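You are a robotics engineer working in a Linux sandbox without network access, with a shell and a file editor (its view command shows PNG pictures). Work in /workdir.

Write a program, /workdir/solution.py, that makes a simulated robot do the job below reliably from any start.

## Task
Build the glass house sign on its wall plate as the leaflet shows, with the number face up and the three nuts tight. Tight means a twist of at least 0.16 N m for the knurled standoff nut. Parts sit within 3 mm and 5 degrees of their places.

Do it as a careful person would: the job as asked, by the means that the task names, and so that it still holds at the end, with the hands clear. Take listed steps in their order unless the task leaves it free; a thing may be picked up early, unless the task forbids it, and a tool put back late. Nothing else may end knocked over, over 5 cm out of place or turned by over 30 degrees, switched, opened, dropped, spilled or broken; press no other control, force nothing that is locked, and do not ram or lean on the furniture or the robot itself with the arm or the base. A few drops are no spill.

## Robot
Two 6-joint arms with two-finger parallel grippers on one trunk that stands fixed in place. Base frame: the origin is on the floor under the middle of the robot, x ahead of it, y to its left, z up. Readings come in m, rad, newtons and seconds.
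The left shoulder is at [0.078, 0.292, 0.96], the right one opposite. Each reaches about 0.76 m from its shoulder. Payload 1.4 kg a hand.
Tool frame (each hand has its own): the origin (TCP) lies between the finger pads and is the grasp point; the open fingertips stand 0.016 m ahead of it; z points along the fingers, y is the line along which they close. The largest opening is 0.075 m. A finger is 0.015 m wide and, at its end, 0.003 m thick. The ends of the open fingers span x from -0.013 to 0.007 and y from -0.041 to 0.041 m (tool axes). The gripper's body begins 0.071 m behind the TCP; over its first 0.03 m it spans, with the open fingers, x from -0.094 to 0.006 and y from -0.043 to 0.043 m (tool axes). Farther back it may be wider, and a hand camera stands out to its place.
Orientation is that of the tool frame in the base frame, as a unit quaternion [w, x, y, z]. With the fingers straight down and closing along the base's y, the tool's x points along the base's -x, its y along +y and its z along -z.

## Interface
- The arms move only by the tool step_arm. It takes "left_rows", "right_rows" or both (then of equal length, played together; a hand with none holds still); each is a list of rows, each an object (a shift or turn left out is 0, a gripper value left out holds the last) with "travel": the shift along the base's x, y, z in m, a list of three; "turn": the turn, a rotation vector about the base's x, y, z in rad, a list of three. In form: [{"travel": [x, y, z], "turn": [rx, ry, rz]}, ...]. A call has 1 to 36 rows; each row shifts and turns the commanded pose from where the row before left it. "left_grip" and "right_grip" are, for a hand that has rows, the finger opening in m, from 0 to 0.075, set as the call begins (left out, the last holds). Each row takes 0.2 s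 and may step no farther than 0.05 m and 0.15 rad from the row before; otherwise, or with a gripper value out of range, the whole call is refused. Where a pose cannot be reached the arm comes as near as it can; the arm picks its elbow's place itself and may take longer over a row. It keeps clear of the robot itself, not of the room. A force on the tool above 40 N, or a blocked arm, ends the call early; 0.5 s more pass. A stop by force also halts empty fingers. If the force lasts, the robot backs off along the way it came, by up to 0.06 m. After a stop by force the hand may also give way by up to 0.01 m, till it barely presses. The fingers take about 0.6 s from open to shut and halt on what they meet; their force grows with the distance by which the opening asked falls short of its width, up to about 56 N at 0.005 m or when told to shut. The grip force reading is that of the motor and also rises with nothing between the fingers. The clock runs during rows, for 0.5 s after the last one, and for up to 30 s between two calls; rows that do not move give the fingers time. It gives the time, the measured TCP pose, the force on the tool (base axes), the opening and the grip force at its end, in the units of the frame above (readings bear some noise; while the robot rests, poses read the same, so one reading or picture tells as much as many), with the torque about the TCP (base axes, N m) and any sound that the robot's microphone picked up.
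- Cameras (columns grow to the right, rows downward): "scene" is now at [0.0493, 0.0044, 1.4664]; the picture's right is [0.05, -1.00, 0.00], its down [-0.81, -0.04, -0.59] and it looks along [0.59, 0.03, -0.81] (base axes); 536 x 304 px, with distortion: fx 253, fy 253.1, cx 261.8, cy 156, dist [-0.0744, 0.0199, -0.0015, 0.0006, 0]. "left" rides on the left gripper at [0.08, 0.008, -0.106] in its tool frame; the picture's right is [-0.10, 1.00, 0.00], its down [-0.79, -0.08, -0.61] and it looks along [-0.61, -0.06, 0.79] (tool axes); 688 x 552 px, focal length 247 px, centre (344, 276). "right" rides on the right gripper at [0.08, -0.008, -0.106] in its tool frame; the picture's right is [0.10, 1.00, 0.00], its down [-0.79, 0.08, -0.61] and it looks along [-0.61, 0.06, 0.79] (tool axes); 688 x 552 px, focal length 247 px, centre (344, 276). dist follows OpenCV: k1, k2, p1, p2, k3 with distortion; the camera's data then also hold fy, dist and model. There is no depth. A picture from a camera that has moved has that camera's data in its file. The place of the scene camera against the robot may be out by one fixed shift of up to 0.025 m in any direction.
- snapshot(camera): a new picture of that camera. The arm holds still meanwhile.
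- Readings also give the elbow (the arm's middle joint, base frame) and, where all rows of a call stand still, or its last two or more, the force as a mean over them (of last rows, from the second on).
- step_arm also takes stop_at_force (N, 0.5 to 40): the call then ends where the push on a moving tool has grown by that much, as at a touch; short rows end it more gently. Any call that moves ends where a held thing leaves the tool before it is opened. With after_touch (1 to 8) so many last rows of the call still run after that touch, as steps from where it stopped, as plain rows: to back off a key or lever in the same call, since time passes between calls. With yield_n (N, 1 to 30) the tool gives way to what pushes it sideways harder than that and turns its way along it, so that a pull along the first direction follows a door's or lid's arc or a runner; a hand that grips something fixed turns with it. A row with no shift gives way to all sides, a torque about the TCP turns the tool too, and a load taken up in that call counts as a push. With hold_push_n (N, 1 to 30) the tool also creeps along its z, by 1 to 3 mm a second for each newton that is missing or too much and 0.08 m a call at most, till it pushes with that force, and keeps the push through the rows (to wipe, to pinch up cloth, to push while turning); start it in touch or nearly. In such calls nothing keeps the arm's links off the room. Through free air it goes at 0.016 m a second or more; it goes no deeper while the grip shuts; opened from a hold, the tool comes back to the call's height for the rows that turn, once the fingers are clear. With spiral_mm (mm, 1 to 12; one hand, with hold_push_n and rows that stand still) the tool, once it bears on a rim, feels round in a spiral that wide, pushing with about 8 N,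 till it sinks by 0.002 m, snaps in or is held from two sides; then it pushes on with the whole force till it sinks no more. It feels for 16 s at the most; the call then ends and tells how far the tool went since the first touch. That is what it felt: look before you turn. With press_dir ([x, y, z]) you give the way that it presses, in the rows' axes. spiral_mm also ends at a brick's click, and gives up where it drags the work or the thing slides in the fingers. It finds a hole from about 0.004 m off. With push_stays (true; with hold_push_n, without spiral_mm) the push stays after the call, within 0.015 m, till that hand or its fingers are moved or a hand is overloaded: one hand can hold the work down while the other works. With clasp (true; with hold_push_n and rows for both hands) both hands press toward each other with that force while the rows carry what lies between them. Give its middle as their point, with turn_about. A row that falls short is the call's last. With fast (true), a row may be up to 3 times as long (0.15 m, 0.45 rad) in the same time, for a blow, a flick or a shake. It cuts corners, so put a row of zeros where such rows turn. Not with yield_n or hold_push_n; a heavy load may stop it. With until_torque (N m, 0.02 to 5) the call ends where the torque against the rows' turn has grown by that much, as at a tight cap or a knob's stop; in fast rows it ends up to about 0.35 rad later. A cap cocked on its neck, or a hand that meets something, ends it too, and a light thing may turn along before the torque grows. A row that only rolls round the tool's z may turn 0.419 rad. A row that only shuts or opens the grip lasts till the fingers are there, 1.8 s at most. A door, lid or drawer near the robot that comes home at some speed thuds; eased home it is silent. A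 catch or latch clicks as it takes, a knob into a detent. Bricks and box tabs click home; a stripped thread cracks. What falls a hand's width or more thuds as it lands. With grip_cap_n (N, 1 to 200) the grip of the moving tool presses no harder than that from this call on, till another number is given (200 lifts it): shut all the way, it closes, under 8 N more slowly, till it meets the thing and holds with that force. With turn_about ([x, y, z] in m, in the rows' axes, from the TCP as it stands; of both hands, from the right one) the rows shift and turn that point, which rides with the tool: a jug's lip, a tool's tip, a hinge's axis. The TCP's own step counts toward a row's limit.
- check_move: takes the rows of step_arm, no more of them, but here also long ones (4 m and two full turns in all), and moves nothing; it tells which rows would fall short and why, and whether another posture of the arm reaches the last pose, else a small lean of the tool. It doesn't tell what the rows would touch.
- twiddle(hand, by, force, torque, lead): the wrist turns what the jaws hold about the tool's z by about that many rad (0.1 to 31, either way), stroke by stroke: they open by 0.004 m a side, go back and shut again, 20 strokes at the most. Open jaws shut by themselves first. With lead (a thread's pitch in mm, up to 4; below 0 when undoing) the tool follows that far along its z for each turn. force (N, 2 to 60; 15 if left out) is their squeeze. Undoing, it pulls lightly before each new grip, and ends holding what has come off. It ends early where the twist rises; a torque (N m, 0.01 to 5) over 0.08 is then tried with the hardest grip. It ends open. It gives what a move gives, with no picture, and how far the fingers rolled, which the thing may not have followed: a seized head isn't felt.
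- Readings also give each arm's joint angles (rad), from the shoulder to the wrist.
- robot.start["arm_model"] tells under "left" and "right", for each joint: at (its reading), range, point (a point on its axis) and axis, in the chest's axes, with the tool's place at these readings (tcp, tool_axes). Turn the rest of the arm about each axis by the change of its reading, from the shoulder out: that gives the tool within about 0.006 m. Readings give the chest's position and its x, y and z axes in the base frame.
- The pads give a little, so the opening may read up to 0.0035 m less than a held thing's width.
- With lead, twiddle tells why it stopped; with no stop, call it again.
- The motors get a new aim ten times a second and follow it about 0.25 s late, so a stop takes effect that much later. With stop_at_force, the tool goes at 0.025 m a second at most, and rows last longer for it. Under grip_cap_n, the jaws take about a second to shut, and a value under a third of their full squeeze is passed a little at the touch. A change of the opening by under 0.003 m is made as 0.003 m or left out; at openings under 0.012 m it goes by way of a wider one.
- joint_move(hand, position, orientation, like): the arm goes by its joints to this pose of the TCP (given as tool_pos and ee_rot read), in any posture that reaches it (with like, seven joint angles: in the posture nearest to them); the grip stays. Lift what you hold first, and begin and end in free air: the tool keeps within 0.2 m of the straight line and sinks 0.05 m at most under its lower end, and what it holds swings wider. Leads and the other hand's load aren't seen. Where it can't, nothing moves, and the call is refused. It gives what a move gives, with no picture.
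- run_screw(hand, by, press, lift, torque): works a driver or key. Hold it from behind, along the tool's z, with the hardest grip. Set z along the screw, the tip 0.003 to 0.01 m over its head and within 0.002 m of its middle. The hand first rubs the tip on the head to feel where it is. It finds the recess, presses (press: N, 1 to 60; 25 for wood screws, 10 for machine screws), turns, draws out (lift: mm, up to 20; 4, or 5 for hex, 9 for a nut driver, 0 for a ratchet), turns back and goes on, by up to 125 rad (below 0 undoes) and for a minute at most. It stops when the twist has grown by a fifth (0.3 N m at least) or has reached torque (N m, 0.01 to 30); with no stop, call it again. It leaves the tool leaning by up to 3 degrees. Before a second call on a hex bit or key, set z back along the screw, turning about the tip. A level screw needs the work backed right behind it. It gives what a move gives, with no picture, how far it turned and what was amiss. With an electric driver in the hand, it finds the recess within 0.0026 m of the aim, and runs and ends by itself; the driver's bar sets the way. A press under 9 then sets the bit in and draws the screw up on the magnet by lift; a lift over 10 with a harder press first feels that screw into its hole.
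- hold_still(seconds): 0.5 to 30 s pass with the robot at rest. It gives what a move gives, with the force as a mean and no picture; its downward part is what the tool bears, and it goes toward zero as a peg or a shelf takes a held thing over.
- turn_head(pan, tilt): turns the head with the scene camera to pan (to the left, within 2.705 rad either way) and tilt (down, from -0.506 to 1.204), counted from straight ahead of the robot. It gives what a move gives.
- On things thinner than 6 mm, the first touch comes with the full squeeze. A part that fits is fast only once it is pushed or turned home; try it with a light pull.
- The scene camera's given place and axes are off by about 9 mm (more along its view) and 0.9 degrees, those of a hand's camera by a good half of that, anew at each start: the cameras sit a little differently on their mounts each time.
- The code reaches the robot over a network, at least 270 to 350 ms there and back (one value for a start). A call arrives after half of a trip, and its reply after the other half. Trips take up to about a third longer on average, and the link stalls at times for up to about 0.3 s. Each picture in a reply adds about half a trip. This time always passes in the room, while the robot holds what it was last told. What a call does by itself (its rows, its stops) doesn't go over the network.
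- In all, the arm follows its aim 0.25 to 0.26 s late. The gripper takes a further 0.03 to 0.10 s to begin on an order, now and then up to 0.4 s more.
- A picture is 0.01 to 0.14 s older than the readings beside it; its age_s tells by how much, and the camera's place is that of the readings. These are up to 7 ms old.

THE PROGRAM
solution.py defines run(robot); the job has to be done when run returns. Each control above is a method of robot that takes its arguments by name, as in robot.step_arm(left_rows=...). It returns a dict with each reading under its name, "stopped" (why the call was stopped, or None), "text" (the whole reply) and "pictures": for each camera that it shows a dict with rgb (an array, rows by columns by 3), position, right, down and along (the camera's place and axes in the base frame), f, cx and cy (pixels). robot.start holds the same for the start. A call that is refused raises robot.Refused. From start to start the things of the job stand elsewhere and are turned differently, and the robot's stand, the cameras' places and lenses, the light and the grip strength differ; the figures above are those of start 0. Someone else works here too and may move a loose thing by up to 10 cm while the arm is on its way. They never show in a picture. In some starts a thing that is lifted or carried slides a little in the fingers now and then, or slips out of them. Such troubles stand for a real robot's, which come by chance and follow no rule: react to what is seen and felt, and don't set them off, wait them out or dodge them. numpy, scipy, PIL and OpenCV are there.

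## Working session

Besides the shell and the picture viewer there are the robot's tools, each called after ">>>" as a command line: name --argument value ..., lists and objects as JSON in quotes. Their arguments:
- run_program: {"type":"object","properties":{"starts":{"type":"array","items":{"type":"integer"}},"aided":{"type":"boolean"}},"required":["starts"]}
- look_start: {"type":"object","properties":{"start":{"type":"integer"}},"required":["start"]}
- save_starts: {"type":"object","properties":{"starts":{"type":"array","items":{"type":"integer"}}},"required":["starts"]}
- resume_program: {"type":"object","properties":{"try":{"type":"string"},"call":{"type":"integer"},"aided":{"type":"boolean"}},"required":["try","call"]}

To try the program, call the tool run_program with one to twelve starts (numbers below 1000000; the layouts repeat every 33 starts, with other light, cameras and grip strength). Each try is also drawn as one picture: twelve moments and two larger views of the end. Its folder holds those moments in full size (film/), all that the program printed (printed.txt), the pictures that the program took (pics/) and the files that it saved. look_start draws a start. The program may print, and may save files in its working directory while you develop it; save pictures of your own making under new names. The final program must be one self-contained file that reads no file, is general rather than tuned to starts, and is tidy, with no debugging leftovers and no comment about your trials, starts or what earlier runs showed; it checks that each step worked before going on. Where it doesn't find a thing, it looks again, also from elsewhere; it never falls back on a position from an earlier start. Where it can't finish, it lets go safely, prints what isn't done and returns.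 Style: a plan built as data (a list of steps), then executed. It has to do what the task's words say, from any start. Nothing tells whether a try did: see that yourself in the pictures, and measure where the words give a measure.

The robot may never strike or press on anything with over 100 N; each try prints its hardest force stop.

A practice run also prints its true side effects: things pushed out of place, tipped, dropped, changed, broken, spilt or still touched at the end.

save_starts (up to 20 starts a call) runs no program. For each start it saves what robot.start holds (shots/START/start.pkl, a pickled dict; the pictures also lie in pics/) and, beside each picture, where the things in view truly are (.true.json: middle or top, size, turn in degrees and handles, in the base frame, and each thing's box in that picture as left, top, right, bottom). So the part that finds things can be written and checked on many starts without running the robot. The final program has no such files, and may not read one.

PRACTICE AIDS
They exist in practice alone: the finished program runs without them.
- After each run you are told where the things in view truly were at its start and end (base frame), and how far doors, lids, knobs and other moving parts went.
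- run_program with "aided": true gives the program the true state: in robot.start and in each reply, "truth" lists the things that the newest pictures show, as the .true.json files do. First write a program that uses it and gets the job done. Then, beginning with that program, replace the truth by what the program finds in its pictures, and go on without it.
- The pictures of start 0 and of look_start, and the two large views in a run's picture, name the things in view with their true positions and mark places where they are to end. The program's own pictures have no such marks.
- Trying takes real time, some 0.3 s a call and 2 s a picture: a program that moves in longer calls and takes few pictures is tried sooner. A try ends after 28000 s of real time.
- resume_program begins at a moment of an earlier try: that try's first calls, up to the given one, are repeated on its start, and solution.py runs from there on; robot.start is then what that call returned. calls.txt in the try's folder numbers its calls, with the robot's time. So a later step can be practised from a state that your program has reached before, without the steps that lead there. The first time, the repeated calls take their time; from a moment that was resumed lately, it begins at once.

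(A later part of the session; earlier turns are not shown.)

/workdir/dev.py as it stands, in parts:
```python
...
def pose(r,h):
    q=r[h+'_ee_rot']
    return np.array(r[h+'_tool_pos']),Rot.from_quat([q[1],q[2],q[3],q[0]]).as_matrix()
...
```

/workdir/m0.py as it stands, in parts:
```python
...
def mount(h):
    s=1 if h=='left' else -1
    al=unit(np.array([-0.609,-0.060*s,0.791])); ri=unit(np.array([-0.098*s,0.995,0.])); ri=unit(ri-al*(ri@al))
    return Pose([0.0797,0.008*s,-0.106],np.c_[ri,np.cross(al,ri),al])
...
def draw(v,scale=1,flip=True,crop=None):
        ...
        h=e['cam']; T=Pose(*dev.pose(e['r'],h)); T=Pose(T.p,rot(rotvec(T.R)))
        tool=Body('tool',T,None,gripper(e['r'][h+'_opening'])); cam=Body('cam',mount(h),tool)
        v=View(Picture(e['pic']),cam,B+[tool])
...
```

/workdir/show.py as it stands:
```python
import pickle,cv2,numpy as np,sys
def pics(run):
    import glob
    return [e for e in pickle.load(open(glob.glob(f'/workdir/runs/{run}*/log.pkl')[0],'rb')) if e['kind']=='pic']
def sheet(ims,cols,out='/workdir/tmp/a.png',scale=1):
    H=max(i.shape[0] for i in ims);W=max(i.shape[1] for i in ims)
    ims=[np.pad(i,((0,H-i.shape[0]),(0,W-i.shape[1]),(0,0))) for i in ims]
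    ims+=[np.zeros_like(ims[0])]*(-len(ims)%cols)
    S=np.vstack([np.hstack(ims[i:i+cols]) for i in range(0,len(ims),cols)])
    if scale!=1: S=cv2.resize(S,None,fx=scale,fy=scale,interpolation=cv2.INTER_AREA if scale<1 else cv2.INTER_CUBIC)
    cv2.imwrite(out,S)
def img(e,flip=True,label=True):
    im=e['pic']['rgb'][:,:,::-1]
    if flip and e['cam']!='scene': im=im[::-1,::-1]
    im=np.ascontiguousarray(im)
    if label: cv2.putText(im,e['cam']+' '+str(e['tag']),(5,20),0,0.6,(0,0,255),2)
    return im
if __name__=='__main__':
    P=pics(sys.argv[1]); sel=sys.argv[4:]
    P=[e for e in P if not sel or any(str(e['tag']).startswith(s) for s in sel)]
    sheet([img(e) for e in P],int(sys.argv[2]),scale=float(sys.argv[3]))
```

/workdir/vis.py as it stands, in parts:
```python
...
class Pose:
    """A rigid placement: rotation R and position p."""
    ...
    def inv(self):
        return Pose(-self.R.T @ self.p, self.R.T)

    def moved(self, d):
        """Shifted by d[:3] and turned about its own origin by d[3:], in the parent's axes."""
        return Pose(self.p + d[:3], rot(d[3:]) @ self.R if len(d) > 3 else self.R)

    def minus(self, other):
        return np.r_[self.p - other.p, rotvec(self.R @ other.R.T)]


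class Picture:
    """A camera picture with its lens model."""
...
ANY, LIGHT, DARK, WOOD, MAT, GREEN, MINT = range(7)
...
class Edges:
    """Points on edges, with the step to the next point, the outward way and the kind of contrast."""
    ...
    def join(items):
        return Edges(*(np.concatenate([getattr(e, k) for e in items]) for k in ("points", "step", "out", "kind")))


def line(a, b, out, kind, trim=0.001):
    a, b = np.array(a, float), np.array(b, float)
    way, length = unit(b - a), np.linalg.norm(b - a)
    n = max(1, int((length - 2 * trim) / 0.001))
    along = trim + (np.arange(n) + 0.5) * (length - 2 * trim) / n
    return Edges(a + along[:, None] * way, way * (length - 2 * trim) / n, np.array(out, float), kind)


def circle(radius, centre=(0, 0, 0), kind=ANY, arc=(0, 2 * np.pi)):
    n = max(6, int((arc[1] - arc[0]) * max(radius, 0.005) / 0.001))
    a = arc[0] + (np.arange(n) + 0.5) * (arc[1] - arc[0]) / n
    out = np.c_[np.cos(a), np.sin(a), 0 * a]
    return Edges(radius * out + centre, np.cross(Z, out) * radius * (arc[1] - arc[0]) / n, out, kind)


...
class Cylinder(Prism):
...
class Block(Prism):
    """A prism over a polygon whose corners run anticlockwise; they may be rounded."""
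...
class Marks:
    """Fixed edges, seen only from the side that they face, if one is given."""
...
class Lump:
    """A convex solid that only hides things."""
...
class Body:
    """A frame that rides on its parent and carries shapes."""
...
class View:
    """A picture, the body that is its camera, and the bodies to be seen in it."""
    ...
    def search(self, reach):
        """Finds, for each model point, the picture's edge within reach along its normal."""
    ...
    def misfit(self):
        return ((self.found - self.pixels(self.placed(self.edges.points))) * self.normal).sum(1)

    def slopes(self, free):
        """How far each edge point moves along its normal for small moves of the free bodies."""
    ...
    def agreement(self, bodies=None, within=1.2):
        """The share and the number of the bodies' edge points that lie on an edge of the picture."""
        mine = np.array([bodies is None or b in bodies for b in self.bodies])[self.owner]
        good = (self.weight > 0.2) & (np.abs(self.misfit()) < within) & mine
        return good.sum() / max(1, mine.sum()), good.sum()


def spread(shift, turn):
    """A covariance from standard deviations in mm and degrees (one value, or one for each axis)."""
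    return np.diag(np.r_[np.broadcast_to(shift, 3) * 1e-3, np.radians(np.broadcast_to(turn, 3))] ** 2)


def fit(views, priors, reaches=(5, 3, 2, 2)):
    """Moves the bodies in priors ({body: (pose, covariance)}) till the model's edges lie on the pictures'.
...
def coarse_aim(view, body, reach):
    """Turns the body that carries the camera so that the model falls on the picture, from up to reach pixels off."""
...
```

```bash
cd /workdir && cat > f1.py <<'EOF'
from m0 import *
import glob
# finger outlines as (x, thickness, z) in mm; separate for the two fingers (a: same side as the camera's offset)
F={'ai':np.array([[-7,0,15.],[-17,0,7],[-29,0,-7],[-40,0,-21],[-50,0,-36]]),'ao':np.array([[6,3,14.],[6,4.5,-4],[6,6,-12],[6,14,-32],[6,21,-48]]),'at':np.array([[5,0,16.],[-7,0,16]]),'ae':np.array([[6,0.3,16.],[6,2.7,16]])}
for k in list(F): F['b'+k[1]]=F[k].copy()
def edges(F,h,op):
    out=[];tag=[]
    m=1 if h=='left' else -1
    for k,P in F.items():
        s=m*(1 if k[0]=='a' else -1)
        Q=P*1e-3; Q=np.c_[Q[:,0],s*(Q[:,1]+op/2),Q[:,2]]
        o={'i':[-1,0,1],'o':[0,s,0],'t':[0,-s,0.3],'e':[0,0,1]}[k[1]]
        for i in range(len(Q)-1):
            e=line(Q[i],Q[i+1],o,DARK,0.0002); out.append(e)
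            t=np.linalg.norm(e.points-Q[i],axis=1)/np.linalg.norm(Q[i+1]-Q[i]); tag+=[(k,i,x,s) for x in t]
    return Edges.join(out),tag
def look(F,v):
    e,tag=edges(F,v.h,v.op); v.bodies[0].shapes=[Marks(e)]; v.tagmap={tuple(p):t for p,t in zip(e.points,tag)}
cams={};V=[]
for run in sorted(glob.glob('runs/007_*')):
    for e in pics(run[5:]):
        if e['tag'][0]!='f': continue
        h=e['cam']; key=(run[9:],h)
        if key not in cams: cams[key]=Body('cam',mount(h),Body('tool',Pose()))
        v=View(Picture(e['pic']),cams[key],[Body('f',Pose(),cams[key].parent)]); v.h=h; v.op=e['r'][h+'_opening']; v.key=key; look(F,v); V.append(v)
for key,c in cams.items():
    vs=[v for v in V if v.key==key]
    fit(vs,{c:(mount(key[1]),spread(4,0.01))},(16,12,8,5,4))
names=[(k,i) for k in F for i in range(len(F[k]))]; F0={k:x.copy() for k,x in F.items()}
K=list(cams)
for it,reach in enumerate((5,4,4,3,3,2,2,2,2)):
    n=6*len(K); N=n+3*len(names); H=np.zeros((N,N)); g=np.zeros(N)
    for v in V:
        look(F,v); v.search(reach); r=v.misfit(); J=np.zeros((len(r),N)); i=K.index(v.key); J[:,6*i:6*i+6]=v.slopes([v.camera]); pull=v.slopes([v.bodies[0]])[:,:3]
        for row,p in enumerate(v.edges.points):
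            k,j,t,s=v.tagmap[tuple(p)]; c=n+3*names.index((k,j)); d=pull[row]*[1,s,1]*1e-3
            J[row,c:c+3]=(1-t)*d; J[row,c+3:c+6]=t*d
        w=v.weight/(1+(r/(0.4*reach))**2)**2; H+=J.T@(w[:,None]*J); g+=J.T@(w*r)
    for i,key in enumerate(K):
        S=np.linalg.inv(spread(2.8,0.3))*3; H[6*i:6*i+6,6*i:6*i+6]+=S; g[6*i:6*i+6]+=S@mount(key[1]).minus(cams[key].pose)
    for j,(k,i) in enumerate(names):
        S=np.diag(1/np.array({'i':[3,.3,3],'o':[.5,3,1],'t':[1,.2,.3],'e':[.3,.5,.3]}[k[1]])**2)*3; c=slice(n+3*j,n+3*j+3); H[c,c]+=S; g[c]+=S@(F0[k][i]-F[k][i])
    st=np.linalg.solve(H,g)
    for i,key in enumerate(K): cams[key].pose=cams[key].pose.moved(st[6*i:6*i+6])
    for j,(k,i) in enumerate(names): F[k][i]+=st[n+3*j:n+3*j+3]
for k in F: print(k,np.round(F[k],1).tolist())
for key in K:
    d=cams[key].pose.minus(mount(key[1])); vs=[v for v in V if v.key==key]
    for v in vs: look(F,v); v.search(2)
    print(key,np.round(d[:3]*1e3,1),np.round(np.degrees(d[3:]),2),[round(float(v.agreement(within=0.5)[0]),2) for v in vs])
pickle.dump((F,{k:(c.pose.p,c.pose.R) for k,c in cams.items()}),open('tmp/fing.pkl','wb'))
sheet([draw(v,3,crop=([0,0,-0.02],125))[150:600] for v in (V[0],V[2],V[21],V[23])],2)
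EOF
export OMP_NUM_THREADS=1 OPENBLAS_NUM_THREADS=1; python3 f1.py
```

```text
ai [[-6.8, 0.0, 14.8], [-16.0, -0.0, 5.0], [-25.9, 0.5, -6.7], [-39.7, 1.4, -23.1], [-46.5, 0.6, -40.1]]
ao [[5.9, 3.2, 14.0], [5.9, 6.3, -4.0], [6.0, 7.7, -11.7], [5.8, 16.3, -31.9], [5.9, 22.9, -47.9]]
at [[5.0, -0.0, 16.0], [-7.0, -0.0, 16.0]]
ae [[6.0, 0.3, 16.0], [6.0, 2.7, 16.0]]
bi [[-6.5, 0.1, 14.6], [-16.1, 0.1, 4.9], [-26.0, 0.6, -6.8], [-39.1, 1.2, -23.2], [-47.7, 0.4, -39.3]]
bo [[5.9, 3.3, 14.0], [5.9, 6.4, -4.0], [6.1, 7.8, -11.6], [6.0, 16.3, -31.9], [6.0, 22.9, -47.9]]
bt [[5.0, 0.0, 16.0], [-7.0, 0.1, 16.0]]
be [[6.0, 0.3, 16.0], [6.0, 2.7, 16.0]]
('start0', 'left') [ 5.1  0.9 -2.4] [ 0.1  0.1 -0.2] [0.97, 0.85, 0.85]
('start0', 'right') [ 0.9 -3.3 -7.3] [ 0.11 -0.02  0.12] [0.85, 0.91, 0.68]
('start10', 'left') [-7.3 -1.6  3.8] [ 0.14 -0.02 -0.38] [0.96, 0.81, 0.78]
('start10', 'right') [ 6.  -5.4 -5.5] [ 0.2   0.13 -0.44] [0.92, 0.9, 0.65]
('start13', 'left') [ 0.9 -0.4  1.6] [ 0.1   0.01 -0.08] [0.96, 0.8, 0.79]
('start13', 'right') [ 3.4 -1.2  1. ] [-0.06 -0.11 -0.28] [0.9, 0.87, 0.81]
('start2', 'left') [-3.1 -0.   7.3] [-0.02 -0.08 -0.36] [0.95, 0.77, 0.85]
('start2', 'right') [ 2.2 -0.2 -1.5] [-0.36  0.25  0.26] [0.86, 0.88, 0.81]
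('start3', 'left') [-2.2  0.4  4.6] [ 0.12 -0.11  0.3 ] [0.98, 0.9, 0.72]
('start3', 'right') [ 0.5 -7.  -7.5] [ 0.79 -0.03 -0.52] [0.88, 0.89, 0.65]
('start7', 'left') [ 2.4  1.1 -2.5] [-0.43 -0.09  0.02] [0.96, 0.87, 0.75]
('start7', 'right') [-6.6 -0.8  4.5] [-0.16  0.05  0.21] [0.9, 0.84, 0.85]
```

View /workdir/tmp/a.png

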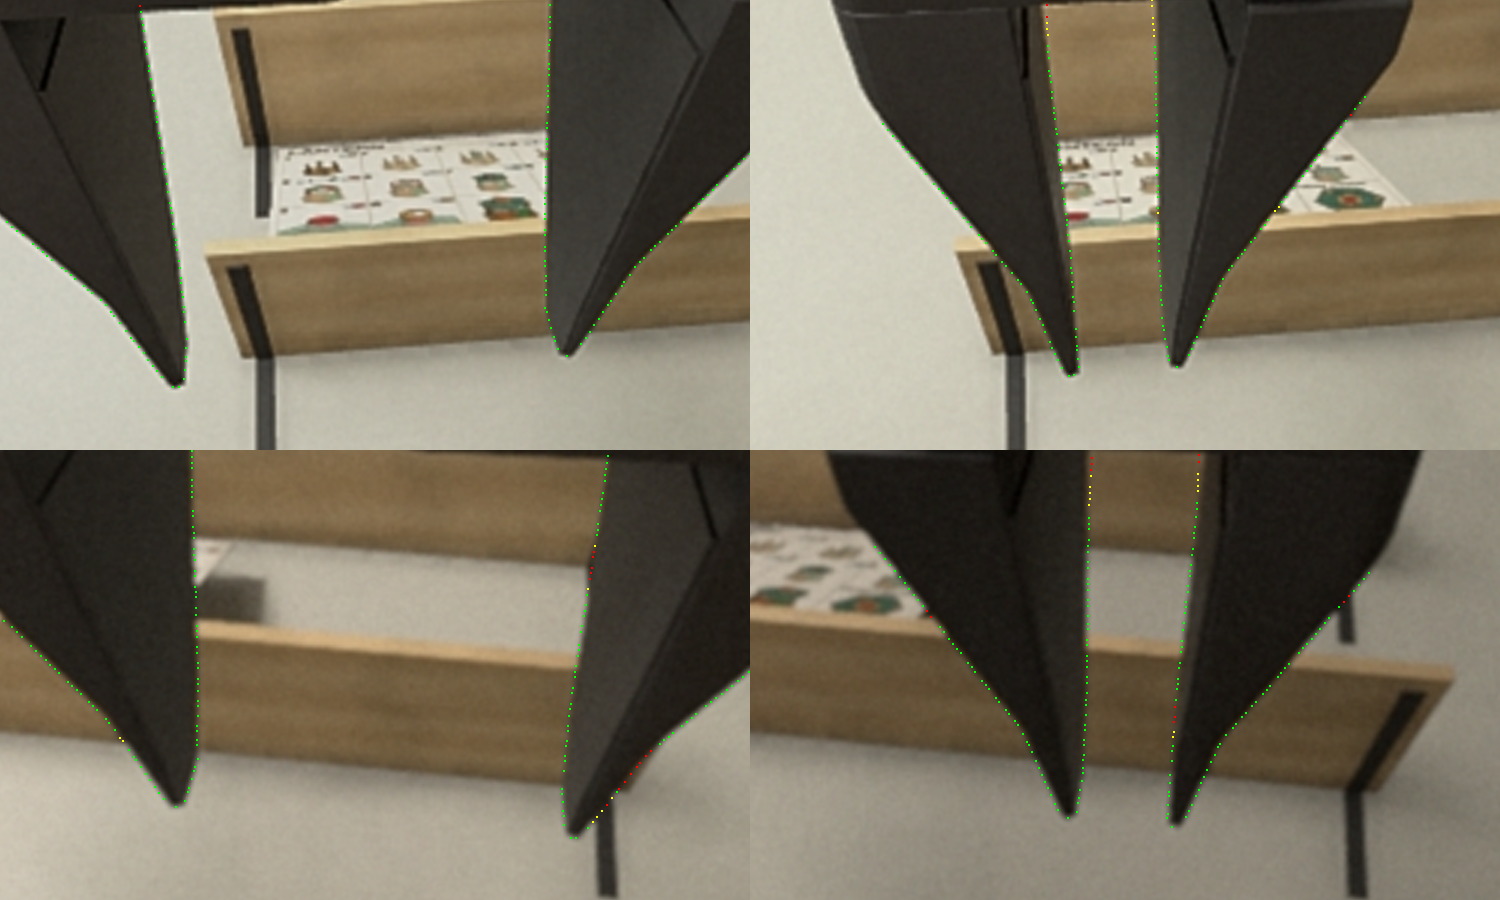

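```bash
cd /workdir && cat > kit.py <<'EOF'
from vis import *

# The kit, in the board's frame: origin on the mat under the wall plate's middle.
STUDS = [0.05 * np.array([np.cos(a), np.sin(a), 0]) for a in np.radians([0, 120, 240])]
STUD_TOP = 0.123
PLATE_TOP = 0.055
POST_TOP = 0.06
POSTS = {"green": (0.02, 0.235), "clear": (0.02, -0.235)}
ROW_X = -0.13
ROW_Y = {"long": (0.206, 0.258, 0.31), "short": (0.05, 0.102, 0.154),
         "bush": (-0.05, -0.102, -0.154), "nut": (-0.206, -0.258, -0.31)}
RADIUS = {"long": 0.0095, "short": 0.0095, "bush": 0.0105, "nut": 0.0113, "green": 0.0673, "clear": 0.0824}
HEIGHT = {"long": 0.028, "short": 0.016, "bush": 0.005, "nut": 0.015, "green": 0.005, "clear": 0.005}


def inward(edges, kind):
    return Edges(edges.points, edges.step, -edges.out, kind)


def board_shapes():
    front, back, side = -0.179, 0.137, 0.347
    rim = [line([back, -side, 0], [back, side, 0], X, MAT), line([front, -side, -0.001], [front, side, -0.001], -X, MAT)]
    rim += [line([front, s * side, 0], [back, s * side, 0], s * Y, MAT) for s in (-1, 1)]
    nest = [(0.058 * np.cos(a), 0.058 * np.sin(a)) for a in np.radians(np.arange(30, 360, 60))]
    return ([Marks(Edges.join(rim)), Block(nest, 0, 0.05, WOOD, top=False)]
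            + [Cylinder(0.0338, 0, POST_TOP, WOOD, at=at, top=False) for at in POSTS.values()]
            + [Cylinder(0.0086, 0, 0.012, WOOD, at=(ROW_X, y), top=False) for y in ROW_Y["bush"]])


def plate_shapes():
    shapes = [Block([s[:2] for s in STUDS], 0.05, PLATE_TOP, ANY, rounding=0.0148)]
    for s in STUDS:
        shapes += [Cylinder(0.0029, PLATE_TOP + 0.001, STUD_TOP - 0.002, LIGHT, at=s, top=False, bottom=False),
                   Cylinder(0.0018, STUD_TOP - 0.001, STUD_TOP, LIGHT, at=s, bottom=False)]
    return shapes


def part_shapes(kind):
    """A part's shapes. Its origin is the middle of its underside (of a bush: of its flange's underside)."""
    r, h = RADIUS[kind], HEIGHT[kind]
    if kind == "nut":
        return [Cylinder(r, 0, h - 0.0015, LIGHT, top=False), Cylinder(r - 0.0013, h - 0.0015, h, LIGHT, bottom=False)]
    if kind == "green":
        return [Cylinder(r, 0, h, GREEN)]
    if kind == "clear":
        ring = [circle(0.0755, h * Z, LIGHT), inward(circle(0.0715, h * Z), LIGHT)]
        return [Cylinder(r, 0, h, MINT), Marks(Edges.join(ring), Z)]
    return [Cylinder(r, 0, h, LIGHT)]


def rest_place(kind, i=0):
    """Where the kit's layout has a part."""
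    if kind in POSTS:
        return np.array([*POSTS[kind], POST_TOP])
    return np.array([ROW_X, ROW_Y[kind][i], 0.012 if kind == "bush" else 0.0])


# A finger's outline in the tool's frame, in mm: x, y outward from its pad, z; and the outward way of each run.
FINGER = [([(-6.7, 0, 14.7), (-16, 0, 5), (-26, 0.5, -6.7), (-39.4, 1.3, -23.1)], (-1, 0, 1)),
          ([(5.9, 3.2, 14), (5.9, 6.3, -4), (6, 7.7, -11.7), (5.9, 16.3, -31.9), (6, 22.9, -47.9)], (0, 1, 0)),
          ([(5, 0, 16), (-7, 0, 16)], (0, -1, 0.3)),
          ([(6, 0.3, 16), (6, 2.7, 16)], (0, 0, 1))]
FINGER_PIECES = [[(6, 0, 16), (-8, 0, 16), (6, 3, 16), (-8, 3, 16), (6, 0, -12), (6, 8, -12), (-31, 0, -12), (-31, 8, -12)],
                 [(6, 0, -12), (6, 8, -12), (-31, 0, -12), (-31, 8, -12), (6, 0, -70), (6, 30, -60), (-60, 0, -45),
                  (-94, 0, -70), (-94, 25, -70)]]


def box(lo, hi):
    return np.array([(x, y, z) for x in (lo[0], hi[0]) for y in (lo[1], hi[1]) for z in (lo[2], hi[2])])


def on_finger(points, side, opening):
    return (np.array(points) * 1e-3 + opening / 2 * Y) * [1, side, 1]


def finger_marks(opening):
    runs = []
    for side in (-1, 1):
        for points, out in FINGER:
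            p = on_finger(points, side, opening)
            runs += [line(a, b, np.array(out) * [1, side, 1], DARK, 0.0002) for a, b in zip(p, p[1:])]
    return [Marks(Edges.join(runs))]


def gripper_lumps(opening, margin=0.0016):
    grown = box([-margin] * 3, [margin] * 3)
    lumps = [Lump(box((-0.098, -0.048, -0.1), (0.01, 0.048, -0.062))), Lump(box((-0.08, -0.035, -0.22), (-0.01, 0.035, -0.1)))]
    for side in (-1, 1):
        lumps += [Lump((on_finger(piece, side, opening)[:, None] + grown).reshape(-1, 3)) for piece in FINGER_PIECES]
    return lumps
EOF
cat > k1.py <<'EOF'
from m0 import *
from kit import *
import glob,kin
F,cams=pickle.load(open('tmp/fing.pkl','rb'))
def world(C):
    board=Body('board',Pose(C),None,board_shapes()); B=[board,Body('plate',Pose(),board,plate_shapes())]
    for k in RADIUS:
        for i in range(1 if k in POSTS else 3): B.append(Body(k,Pose(rest_place(k,i)),board,part_shapes(k)))
    return B
if __name__=='__main__':
  out=[]
  for run in sorted(glob.glob('runs/007_*')):
    s=run[9:]; d=pickle.load(open(f'shots/{s[5:]}/start.pkl','rb'))
    P=[e for e in pics(run[5:]) if e['tag']=='k']
    C=np.array([t for t in json.load(open(f'shots/{s[5:]}/pics/000_left.true.json'))['things']+json.load(open(f'shots/{s[5:]}/pics/000_scene.true.json'))['things'] if 'green' in t['name']][0]['centre'])-[0.02,0.235,0.062] if (json:=__import__('json')) else 0
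    B=world(C)
    for h in ('left','right'):
        A=kin.Arm(d,h); dq=None
        for e in [e for e in P if e['cam']==h]:
            T=Pose(*dev.pose(e['r'],h)); q=np.array(e['r'][h+'_joint angles'])[kin.IDX]; p,R,J,_=A.fk(q,True)
            T0=T if dq is None else T.moved(J@dq)
            tool=Body('tool',T0,None,gripper_lumps(0.075)); cam=Body('cam',Pose(*cams[(s,h)]),tool)
            v=View(Picture(e['pic']),cam,B+[tool]); coarse_aim(v,tool,30 if dq is None else 9)
            cov=fit([v],{tool:(T0,spread(8,3) if dq is None else spread(4,1))},(8,6,4,3,2,2) if dq is None else (5,3,2,2))[tool]
            err=tool.pose.minus(T); dq=np.linalg.solve(J,err)
            qc=A.ik(*e['cmd'][h],q)[0]
            out.append(dict(s=s,h=h,q=q,err=err,dq=dq,cov=cov,qc=qc,J=J,ag=v.agreement()[0],T=(T.p,T.R)))
            if s in('start0','start3') and h=='right': print(s[5:],h[0],np.round(err[:3]*1e3,1),np.round(np.degrees(err[3:]),1),'dq',np.round(np.degrees(dq),1),'lag',np.round(np.degrees(q-qc),2),round(v.agreement()[0],2))
  pickle.dump(out,open('tmp/kerr.pkl','wb'))
  for s in sorted({o['s'] for o in out}):
    for h in ('left','right'):
        O=[o for o in out if o['s']==s and o['h']==h]; E=np.array([o['dq'] for o in O])
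        print(s,h,np.round(np.degrees(np.median(E,0)),1),np.round(np.degrees(E.std(0)),2),np.round(min(o['ag'] for o in O),2))
EOF
export OMP_NUM_THREADS=1 OPENBLAS_NUM_THREADS=1; python3 k1.py
```

```text
0 r [-3.7 -1.1  3.9] [ 1.6 -1.  -2.1] dq [-0.4 -1.8  1.7 -1.1 -0.   2.3] lag [-0.04 -0.42  0.23  0.22 -0.2   0.2 ] 0.71
0 r [-5.6 -0.9  3.5] [ 1.7 -0.7 -2. ] dq [-0.3 -1.7  2.1 -1.3  0.1  2.4] lag [ 0.25 -0.25 -0.71  0.37  0.04  0.31] 0.73
0 r [-3.3 -0.6  3.4] [ 1.8 -0.1 -1.8] dq [-0.  -1.2  1.7 -1.5  0.2  2.3] lag [-0.12 -0.57  0.67 -0.4  -0.08  0.19] 0.65
0 r [-4.8 -0.   2.3] [ 1.7 -0.2 -1.8] dq [ 0.2 -1.5  2.  -1.4  0.4  2.5] lag [-0.12  0.12  0.61 -0.23 -0.08  0.19] 0.79
0 r [-6.1  0.6  2.5] [ 1.8 -0.2 -1.5] dq [ 0.3 -1.9  3.2 -2.3  0.4  2.3] lag [ 0.2  -0.52  0.79 -0.44 -0.09  0.01] 0.85
0 r [-4.1  0.2  2. ] [ 2.1 -1.1 -1.5] dq [ 0.2 -1.9  3.4 -2.5  0.4  2.3] lag [-0.19 -0.96  1.49 -1.33 -0.51 -0.54] 0.78
0 r [-5.7  0.1  1.6] [ 1.9 -0.1 -1.5] dq [ 0.1 -1.8  3.1 -2.2  0.2  2.3] lag [ 0.2   0.45 -0.01 -0.04  0.2   0.13] 0.84
0 r [-5.6 -1.   1.8] [ 1.1  0.7 -1.6] dq [ 0.  -1.8  3.1 -2.   0.2  2.3] lag [ 0.3  -0.45  0.65 -0.56  0.33  0.35] 0.8
0 r [-5.  -1.7  1.9] [ 1.9 -0.2 -1.7] dq [-0.  -1.9  3.3 -2.4  0.3  2.3] lag [-0.09  0.28  0.39 -0.21 -0.09 -0.1 ] 0.86
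0 r [-5.9 -0.1  2.1] [ 2.   0.1 -1.3] dq [ 0.2 -2.   3.6 -2.4  0.3  2.3] lag [-0.06 -0.36  0.4   0.11  0.2   0.13] 0.79
0 r [-6.3  0.2  3.3] [ 2.  -0.  -1.1] dq [ 0.3 -1.5  2.4 -1.8  0.4  2.2] lag [ 0.18  0.42  0.09 -0.07  0.09  0.06] 0.79
0 r [-7.3 -3.8  5.3] [ 2.4  0.2 -0.3] dq [-0.1 -1.   2.3 -2.1 -0.   2.3] lag [ 0.01 -0.26 -0.05  0.04 -0.09 -0.09] 0.76
3 r [-1.1  3.8 -5.7] [-0.7  2.9 -2.6] dq [ 1.7  1.8 -2.1  3.1  3.5  2.6] lag [ 0.56 -0.56  0.05  0.82  0.19  0.02] 0.81
3 r [-1.1  4.8 -7.4] [-0.4  2.7 -3.8] dq [ 2.2  1.4 -1.8  3.   4.7  3.6] lag [ 0.44 -0.57 -0.05  0.44  0.43  0.3 ] 0.63
3 r [-1.1 -1.5 -5.6] [-1.5  2.2 -3.5] dq [ 1.1  1.1 -2.   3.4  3.8  2.7] lag [ 0.1  -0.16  0.38 -0.41  0.2   0.19] 0.62
3 r [-0.8 -2.1 -6.4] [-1.6  2.1 -2.9] dq [ 0.8  1.6 -1.7  2.6  3.3  2. ] lag [ 0.22  0.52  0.05 -0.12  0.32  0.31] 0.76
3 r [-1.1 -0.3 -7.6] [-1.2  2.1 -3. ] dq [ 0.9  1.5 -1.9  2.8  3.3  2. ] lag [-0.26 -0.34  0.09  0.26 -0.09  0.01] 0.78
3 r [-1.1 -0.4 -4.4] [-1.7  1.  -2.6] dq [ 0.8  1.7 -2.3  3.   3.3  1.8] lag [-0.09 -0.53  0.49 -0.3  -0.21 -0.12] 0.77
3 r [-2.1  1.4 -8.6] [-1.3  2.1 -2.7] dq [ 1.1  1.5 -1.7  2.6  3.3  2. ] lag [ 0.14  0.35 -0.32  0.49  0.43  0.3 ] 0.75
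3 r [-1.   1.8 -9.2] [-1.9  3.3 -2.6] dq [ 1.1  1.8 -2.7  3.6  3.6  2. ] lag [ 0.03 -0.42  0.5  -0.26  0.14  0.32] 0.79
3 r [-1.8 -0.2 -8.2] [-1.3  2.2 -2.9] dq [ 0.9  1.4 -1.8  2.8  3.3  1.9] lag [-0.14  0.23  0.31 -0.14 -0.26 -0.16] 0.74
3 r [ -0.4   1.1 -10.4] [-0.8  2.5 -3. ] dq [ 0.9  1.7 -2.3  3.2  3.3  2. ] lag [ 0.11 -0.37 -0.25  0.54  0.03  0.12] 0.73
3 r [  6.5   2.9 -11.6] [-0.4  2.6 -3.8] dq [ 1.6  2.3 -2.3  2.6  4.8  2.4] lag [ 0.15  0.77 -0.36 -0.03  0.07 -0.16] 0.72
3 r [ 10.2   0.4 -10.5] [ 1.5  3.5 -2.7] dq [ 1.   0.9 -2.1  4.1  3.5  2.4] lag [-0.03 -0.41 -0.17  0.2  -0.2  -0.26] 0.7
start0 left [ 1.  -1.9  2.8 -2.7  2.3  1.1] [0.2  0.37 0.79 0.58 0.26 0.14] 0.69
start0 right [ 0.1 -1.8  2.7 -2.1  0.3  2.3] [0.2  0.28 0.64 0.47 0.15 0.06] 0.65
start10 left [-0.4 -1.3  1.9 -1.2 -0.6  1.7] [0.24 0.15 0.44 0.4  0.27 0.11] 0.69
start10 right [ 0.7 -0.4  0.6 -0.1  1.5 -3.4] [0.15 0.19 0.2  0.31 0.19 0.23] 0.66
start13 left [-0.8  1.6 -1.9  3.  -0.9 -0.5] [0.25 0.24 0.4  0.67 0.24 0.26] 0.65
start13 right [ 0.3 -4.   5.9 -5.7  0.2  3.9] [0.37 0.57 1.34 0.9  0.33 0.16] 0.58
start2 left [ 1.1 -2.7  3.6 -4.   1.4 -1. ] [0.25 0.42 0.67 0.71 0.33 0.23] 0.72
start2 right [ 1.1 -1.8  2.4 -2.4  2.4 -1. ] [0.22 0.33 0.38 0.52 0.36 0.31] 0.56
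start3 left [-0.8  1.2 -1.2  2.2 -0.4  0. ] [0.18 0.42 0.96 0.68 0.23 0.17] 0.68
start3 right [ 1.   1.5 -2.   3.   3.4  2. ] [0.4  0.33 0.3  0.45 0.53 0.48] 0.62
start7 left [-0.9  1.8 -1.6  3.  -0.5  2.8] [0.3  0.25 0.33 0.63 0.26 0.33] 0.56
start7 right [ 0.3 -0.4  0.8 -0.3  1.  -0.7] [0.17 0.15 0.34 0.32 0.25 0.16] 0.64
```

```bash
cd /workdir && ls && cat kin.py dev.py show.py
```

```text
__pycache__
dev.py
f0.py
f1.py
k1.py
kin.py
kit.py
m0.py
m1.py
pics
runs
shots
show.py
solution.py
start0
tmp
vis.py
ws.py
ws2.py
import numpy as np, pickle
from scipy.spatial.transform import Rotation as Rot
def rot(w):
    return Rot.from_rotvec(w).as_matrix()
IDX=[0,1,3,4,5,6]
class Arm:
    def __init__(s,start,h):
        m=start['arm_model'][h]; c=np.array(start['chest position'])
        s.q0=np.array(m['at'])[IDX]; s.pt=np.array(m['point'])[IDX]+c; s.ax=np.array(m['axis'])[IDX]
        s.ax/=np.linalg.norm(s.ax,axis=1)[:,None]
        s.rng=np.array(m['range'])[IDX]; s.p0=np.array(m['tcp'])+c; s.R0=Rot.from_matrix(np.array(m['tool_axes']).T).as_matrix()
    def fk(s,q,jac=False):
        R=np.eye(3); t=np.zeros(3); P=[];A=[]
        for i in range(6):
            P.append(R@s.pt[i]+t); A.append(R@s.ax[i])
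            Ri=rot(s.ax[i]*(q[i]-s.q0[i]))
            t=t+R@(s.pt[i]-Ri@s.pt[i]); R=R@Ri
        p=R@s.p0+t; Rt=R@s.R0
        if jac:
            P=np.array(P);A=np.array(A)
            return p,Rt,np.vstack([np.cross(A,p-P).T,A.T]),P
        return p,Rt
    def ik(s,p,R,q=None,lim=False):
        q=np.array(s.q0 if q is None else q,float)
        for i in range(60):
            pc,Rc,J,_=s.fk(q,True)
            e=np.r_[p-pc,0.2*Rot.from_matrix(R@Rc.T).as_rotvec()]
            if np.linalg.norm(e)<1e-5: break
            J=J*np.array([1,1,1,.2,.2,.2])[:,None]
            dq=np.linalg.solve(J.T@J+1e-5*np.eye(6),J.T@e)
            q+=dq*min(1,0.4/np.abs(dq).max())
            if lim: q=np.clip(q,s.rng[:,0],s.rng[:,1])
        return q,np.linalg.norm(e),np.min(np.r_[q-s.rng[:,0],s.rng[:,1]-q])
if __name__=='__main__':
    d=pickle.load(open('shots/0/start.pkl','rb'))
    log=pickle.load(open('runs/005_start0/log.pkl','rb'))
    A={h:Arm(d,h) for h in ('left','right')}
    for r in [x for x in log if "left_tool_pos" in x][::3]:
        for h in A:
            q=np.array(r[h+'_joint angles'])[IDX]
            p,R=A[h].fk(q); qq=r[h+'_ee_rot']; Rm=Rot.from_quat([*qq[1:],qq[0]]).as_matrix()
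            print(h,q,np.round((p-r[h+'_tool_pos'])*1e3,1),np.round(np.degrees(Rot.from_matrix(R@Rm.T).as_rotvec()),2))
    for h in A:
        p,R,J,P=A[h].fk(np.array([0,0,np.pi/2,0,np.pi/2,0]),True); print(h,np.round(P,4),np.round(p,4),np.round(R,3),np.round(J[3:].T,3),sep='\n')
    print([ (k,v) for k,v in log[0].items() if k not in('text','pictures')])
import numpy as np, pickle, time, os
from kin import *
DOWN=np.diag([-1.,1,-1])
BASE={'left':np.array([0.06,0.3]),'right':np.array([0.06,-0.3])}
def ori(yaw,pitch,roll=0): return rot([0,0,np.radians(yaw)])@rot([0,-np.radians(pitch),0])@DOWN@rot([0,0,np.radians(roll)])
def radial(h,p):
    d=np.array(p[:2])-BASE[h]; return np.degrees(np.arctan2(d[1],d[0]))
def pose(r,h):
    q=r[h+'_ee_rot']
    return np.array(r[h+'_tool_pos']),Rot.from_quat([q[1],q[2],q[3],q[0]]).as_matrix()
def rv(R): return Rot.from_matrix(R).as_rotvec()
class Dev:
    def __init__(s,robot,start0=None):
        s.robot=robot; s.log=[]; s.r=robot.start
        s0=start0 or robot.start
        s.arm={h:Arm(s0,h) for h in BASE}
        if 'left_tool_pos' not in s.r: s.r=robot.hold_still(seconds=0.5)
        s.cmd={h:pose(s.r,h) for h in BASE}
    def q(s,h): return np.array(s.r[h+'_joint angles'])[IDX]
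    def rec(s,r,**k):
        s.r=r; s.log.append(dict(kind='move',r=r,cmd=dict(s.cmd),**k))
    def go(s,h,p,R=None,step=0.04,wait=0,quiet=False,check=True,**kw):
        p0,R0=s.cmd[h]; p=np.array(p,float); R=R0 if R is None else R
        d=p-p0; w=rv(R@R0.T)
        n=int(max(1,np.ceil(np.linalg.norm(d)/step),np.ceil(np.linalg.norm(w)/0.14)))
        if check:
            q=s.q(h)
            for i in range(1,n+1):
                q,e,m=s.arm[h].ik(p0+d*i/n,rot(w*i/n)@R0,q)
                if e>1e-4 or m<0.005:
                    print('UNREACHABLE',h,np.round(p,3),i,n,np.round(q,2)); return None
        rows=[{'travel':list(map(float,d/n)),'turn':list(map(float,w/n))}]*n+[{}]*wait
        t=time.time()
        r=s.robot.step_arm(**{h+'_rows':rows},**kw)
        s.cmd[h]=(p,R)
        pm,Rm=pose(r,h)
        s.rec(r,hand=h)
        bad=[l for l in r['text'].split('\n') if 'reach' in l or 'sound' in l or 'stop' in l]
        if not quiet or bad: print('GO',h,np.round(p,4),'err',np.round((pm-p)*1000,1),np.round(np.degrees(rv(Rm@R.T)),1),r['stopped'],r['time'],r[h+'_force'],r[h+'_opening'],round(time.time()-t,1),bad)
        if r['stopped'] or any('reach' in b for b in bad): s.cmd[h]=(pm,Rm)
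        return r
    def rel(s,h,d,**kw): return s.go(h,s.cmd[h][0]+np.array(d),**kw)
    def grip(s,h,w,**kw): return s.go(h,s.cmd[h][0],check=False,**{h+'_grip':w},**kw)
    def snap(s,c,tag=''):
        r=s.robot.snapshot(camera=c); s.log.append(dict(kind='pic',cam=c,pic=r['pictures'][c],r=s.r,cmd=dict(s.cmd),tag=tag,truth=r.get('truth'))); return r
    def truth(s,name,r=None):
        return [t for t in (r or s.r).get('truth',[]) if name in t['name']]
    def save(s): pickle.dump(s.log,open('log.pkl','wb'))
import pickle,cv2,numpy as np,sys
def pics(run):
    import glob
    return [e for e in pickle.load(open(glob.glob(f'/workdir/runs/{run}*/log.pkl')[0],'rb')) if e['kind']=='pic']
def sheet(ims,cols,out='/workdir/tmp/a.png',scale=1):
    H=max(i.shape[0] for i in ims);W=max(i.shape[1] for i in ims)
    ims=[np.pad(i,((0,H-i.shape[0]),(0,W-i.shape[1]),(0,0))) for i in ims]
    ims+=[np.zeros_like(ims[0])]*(-len(ims)%cols)
    S=np.vstack([np.hstack(ims[i:i+cols]) for i in range(0,len(ims),cols)])
    if scale!=1: S=cv2.resize(S,None,fx=scale,fy=scale,interpolation=cv2.INTER_AREA if scale<1 else cv2.INTER_CUBIC)
    cv2.imwrite(out,S)
def img(e,flip=True,label=True):
    im=e['pic']['rgb'][:,:,::-1]
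    if flip and e['cam']!='scene': im=im[::-1,::-1]
    im=np.ascontiguousarray(im)
    if label: cv2.putText(im,e['cam']+' '+str(e['tag']),(5,20),0,0.6,(0,0,255),2)
    return im
if __name__=='__main__':
    P=pics(sys.argv[1]); sel=sys.argv[4:]
    P=[e for e in P if not sel or any(str(e['tag']).startswith(s) for s in sel)]
    sheet([img(e) for e in P],int(sys.argv[2]),scale=float(sys.argv[3]))
```

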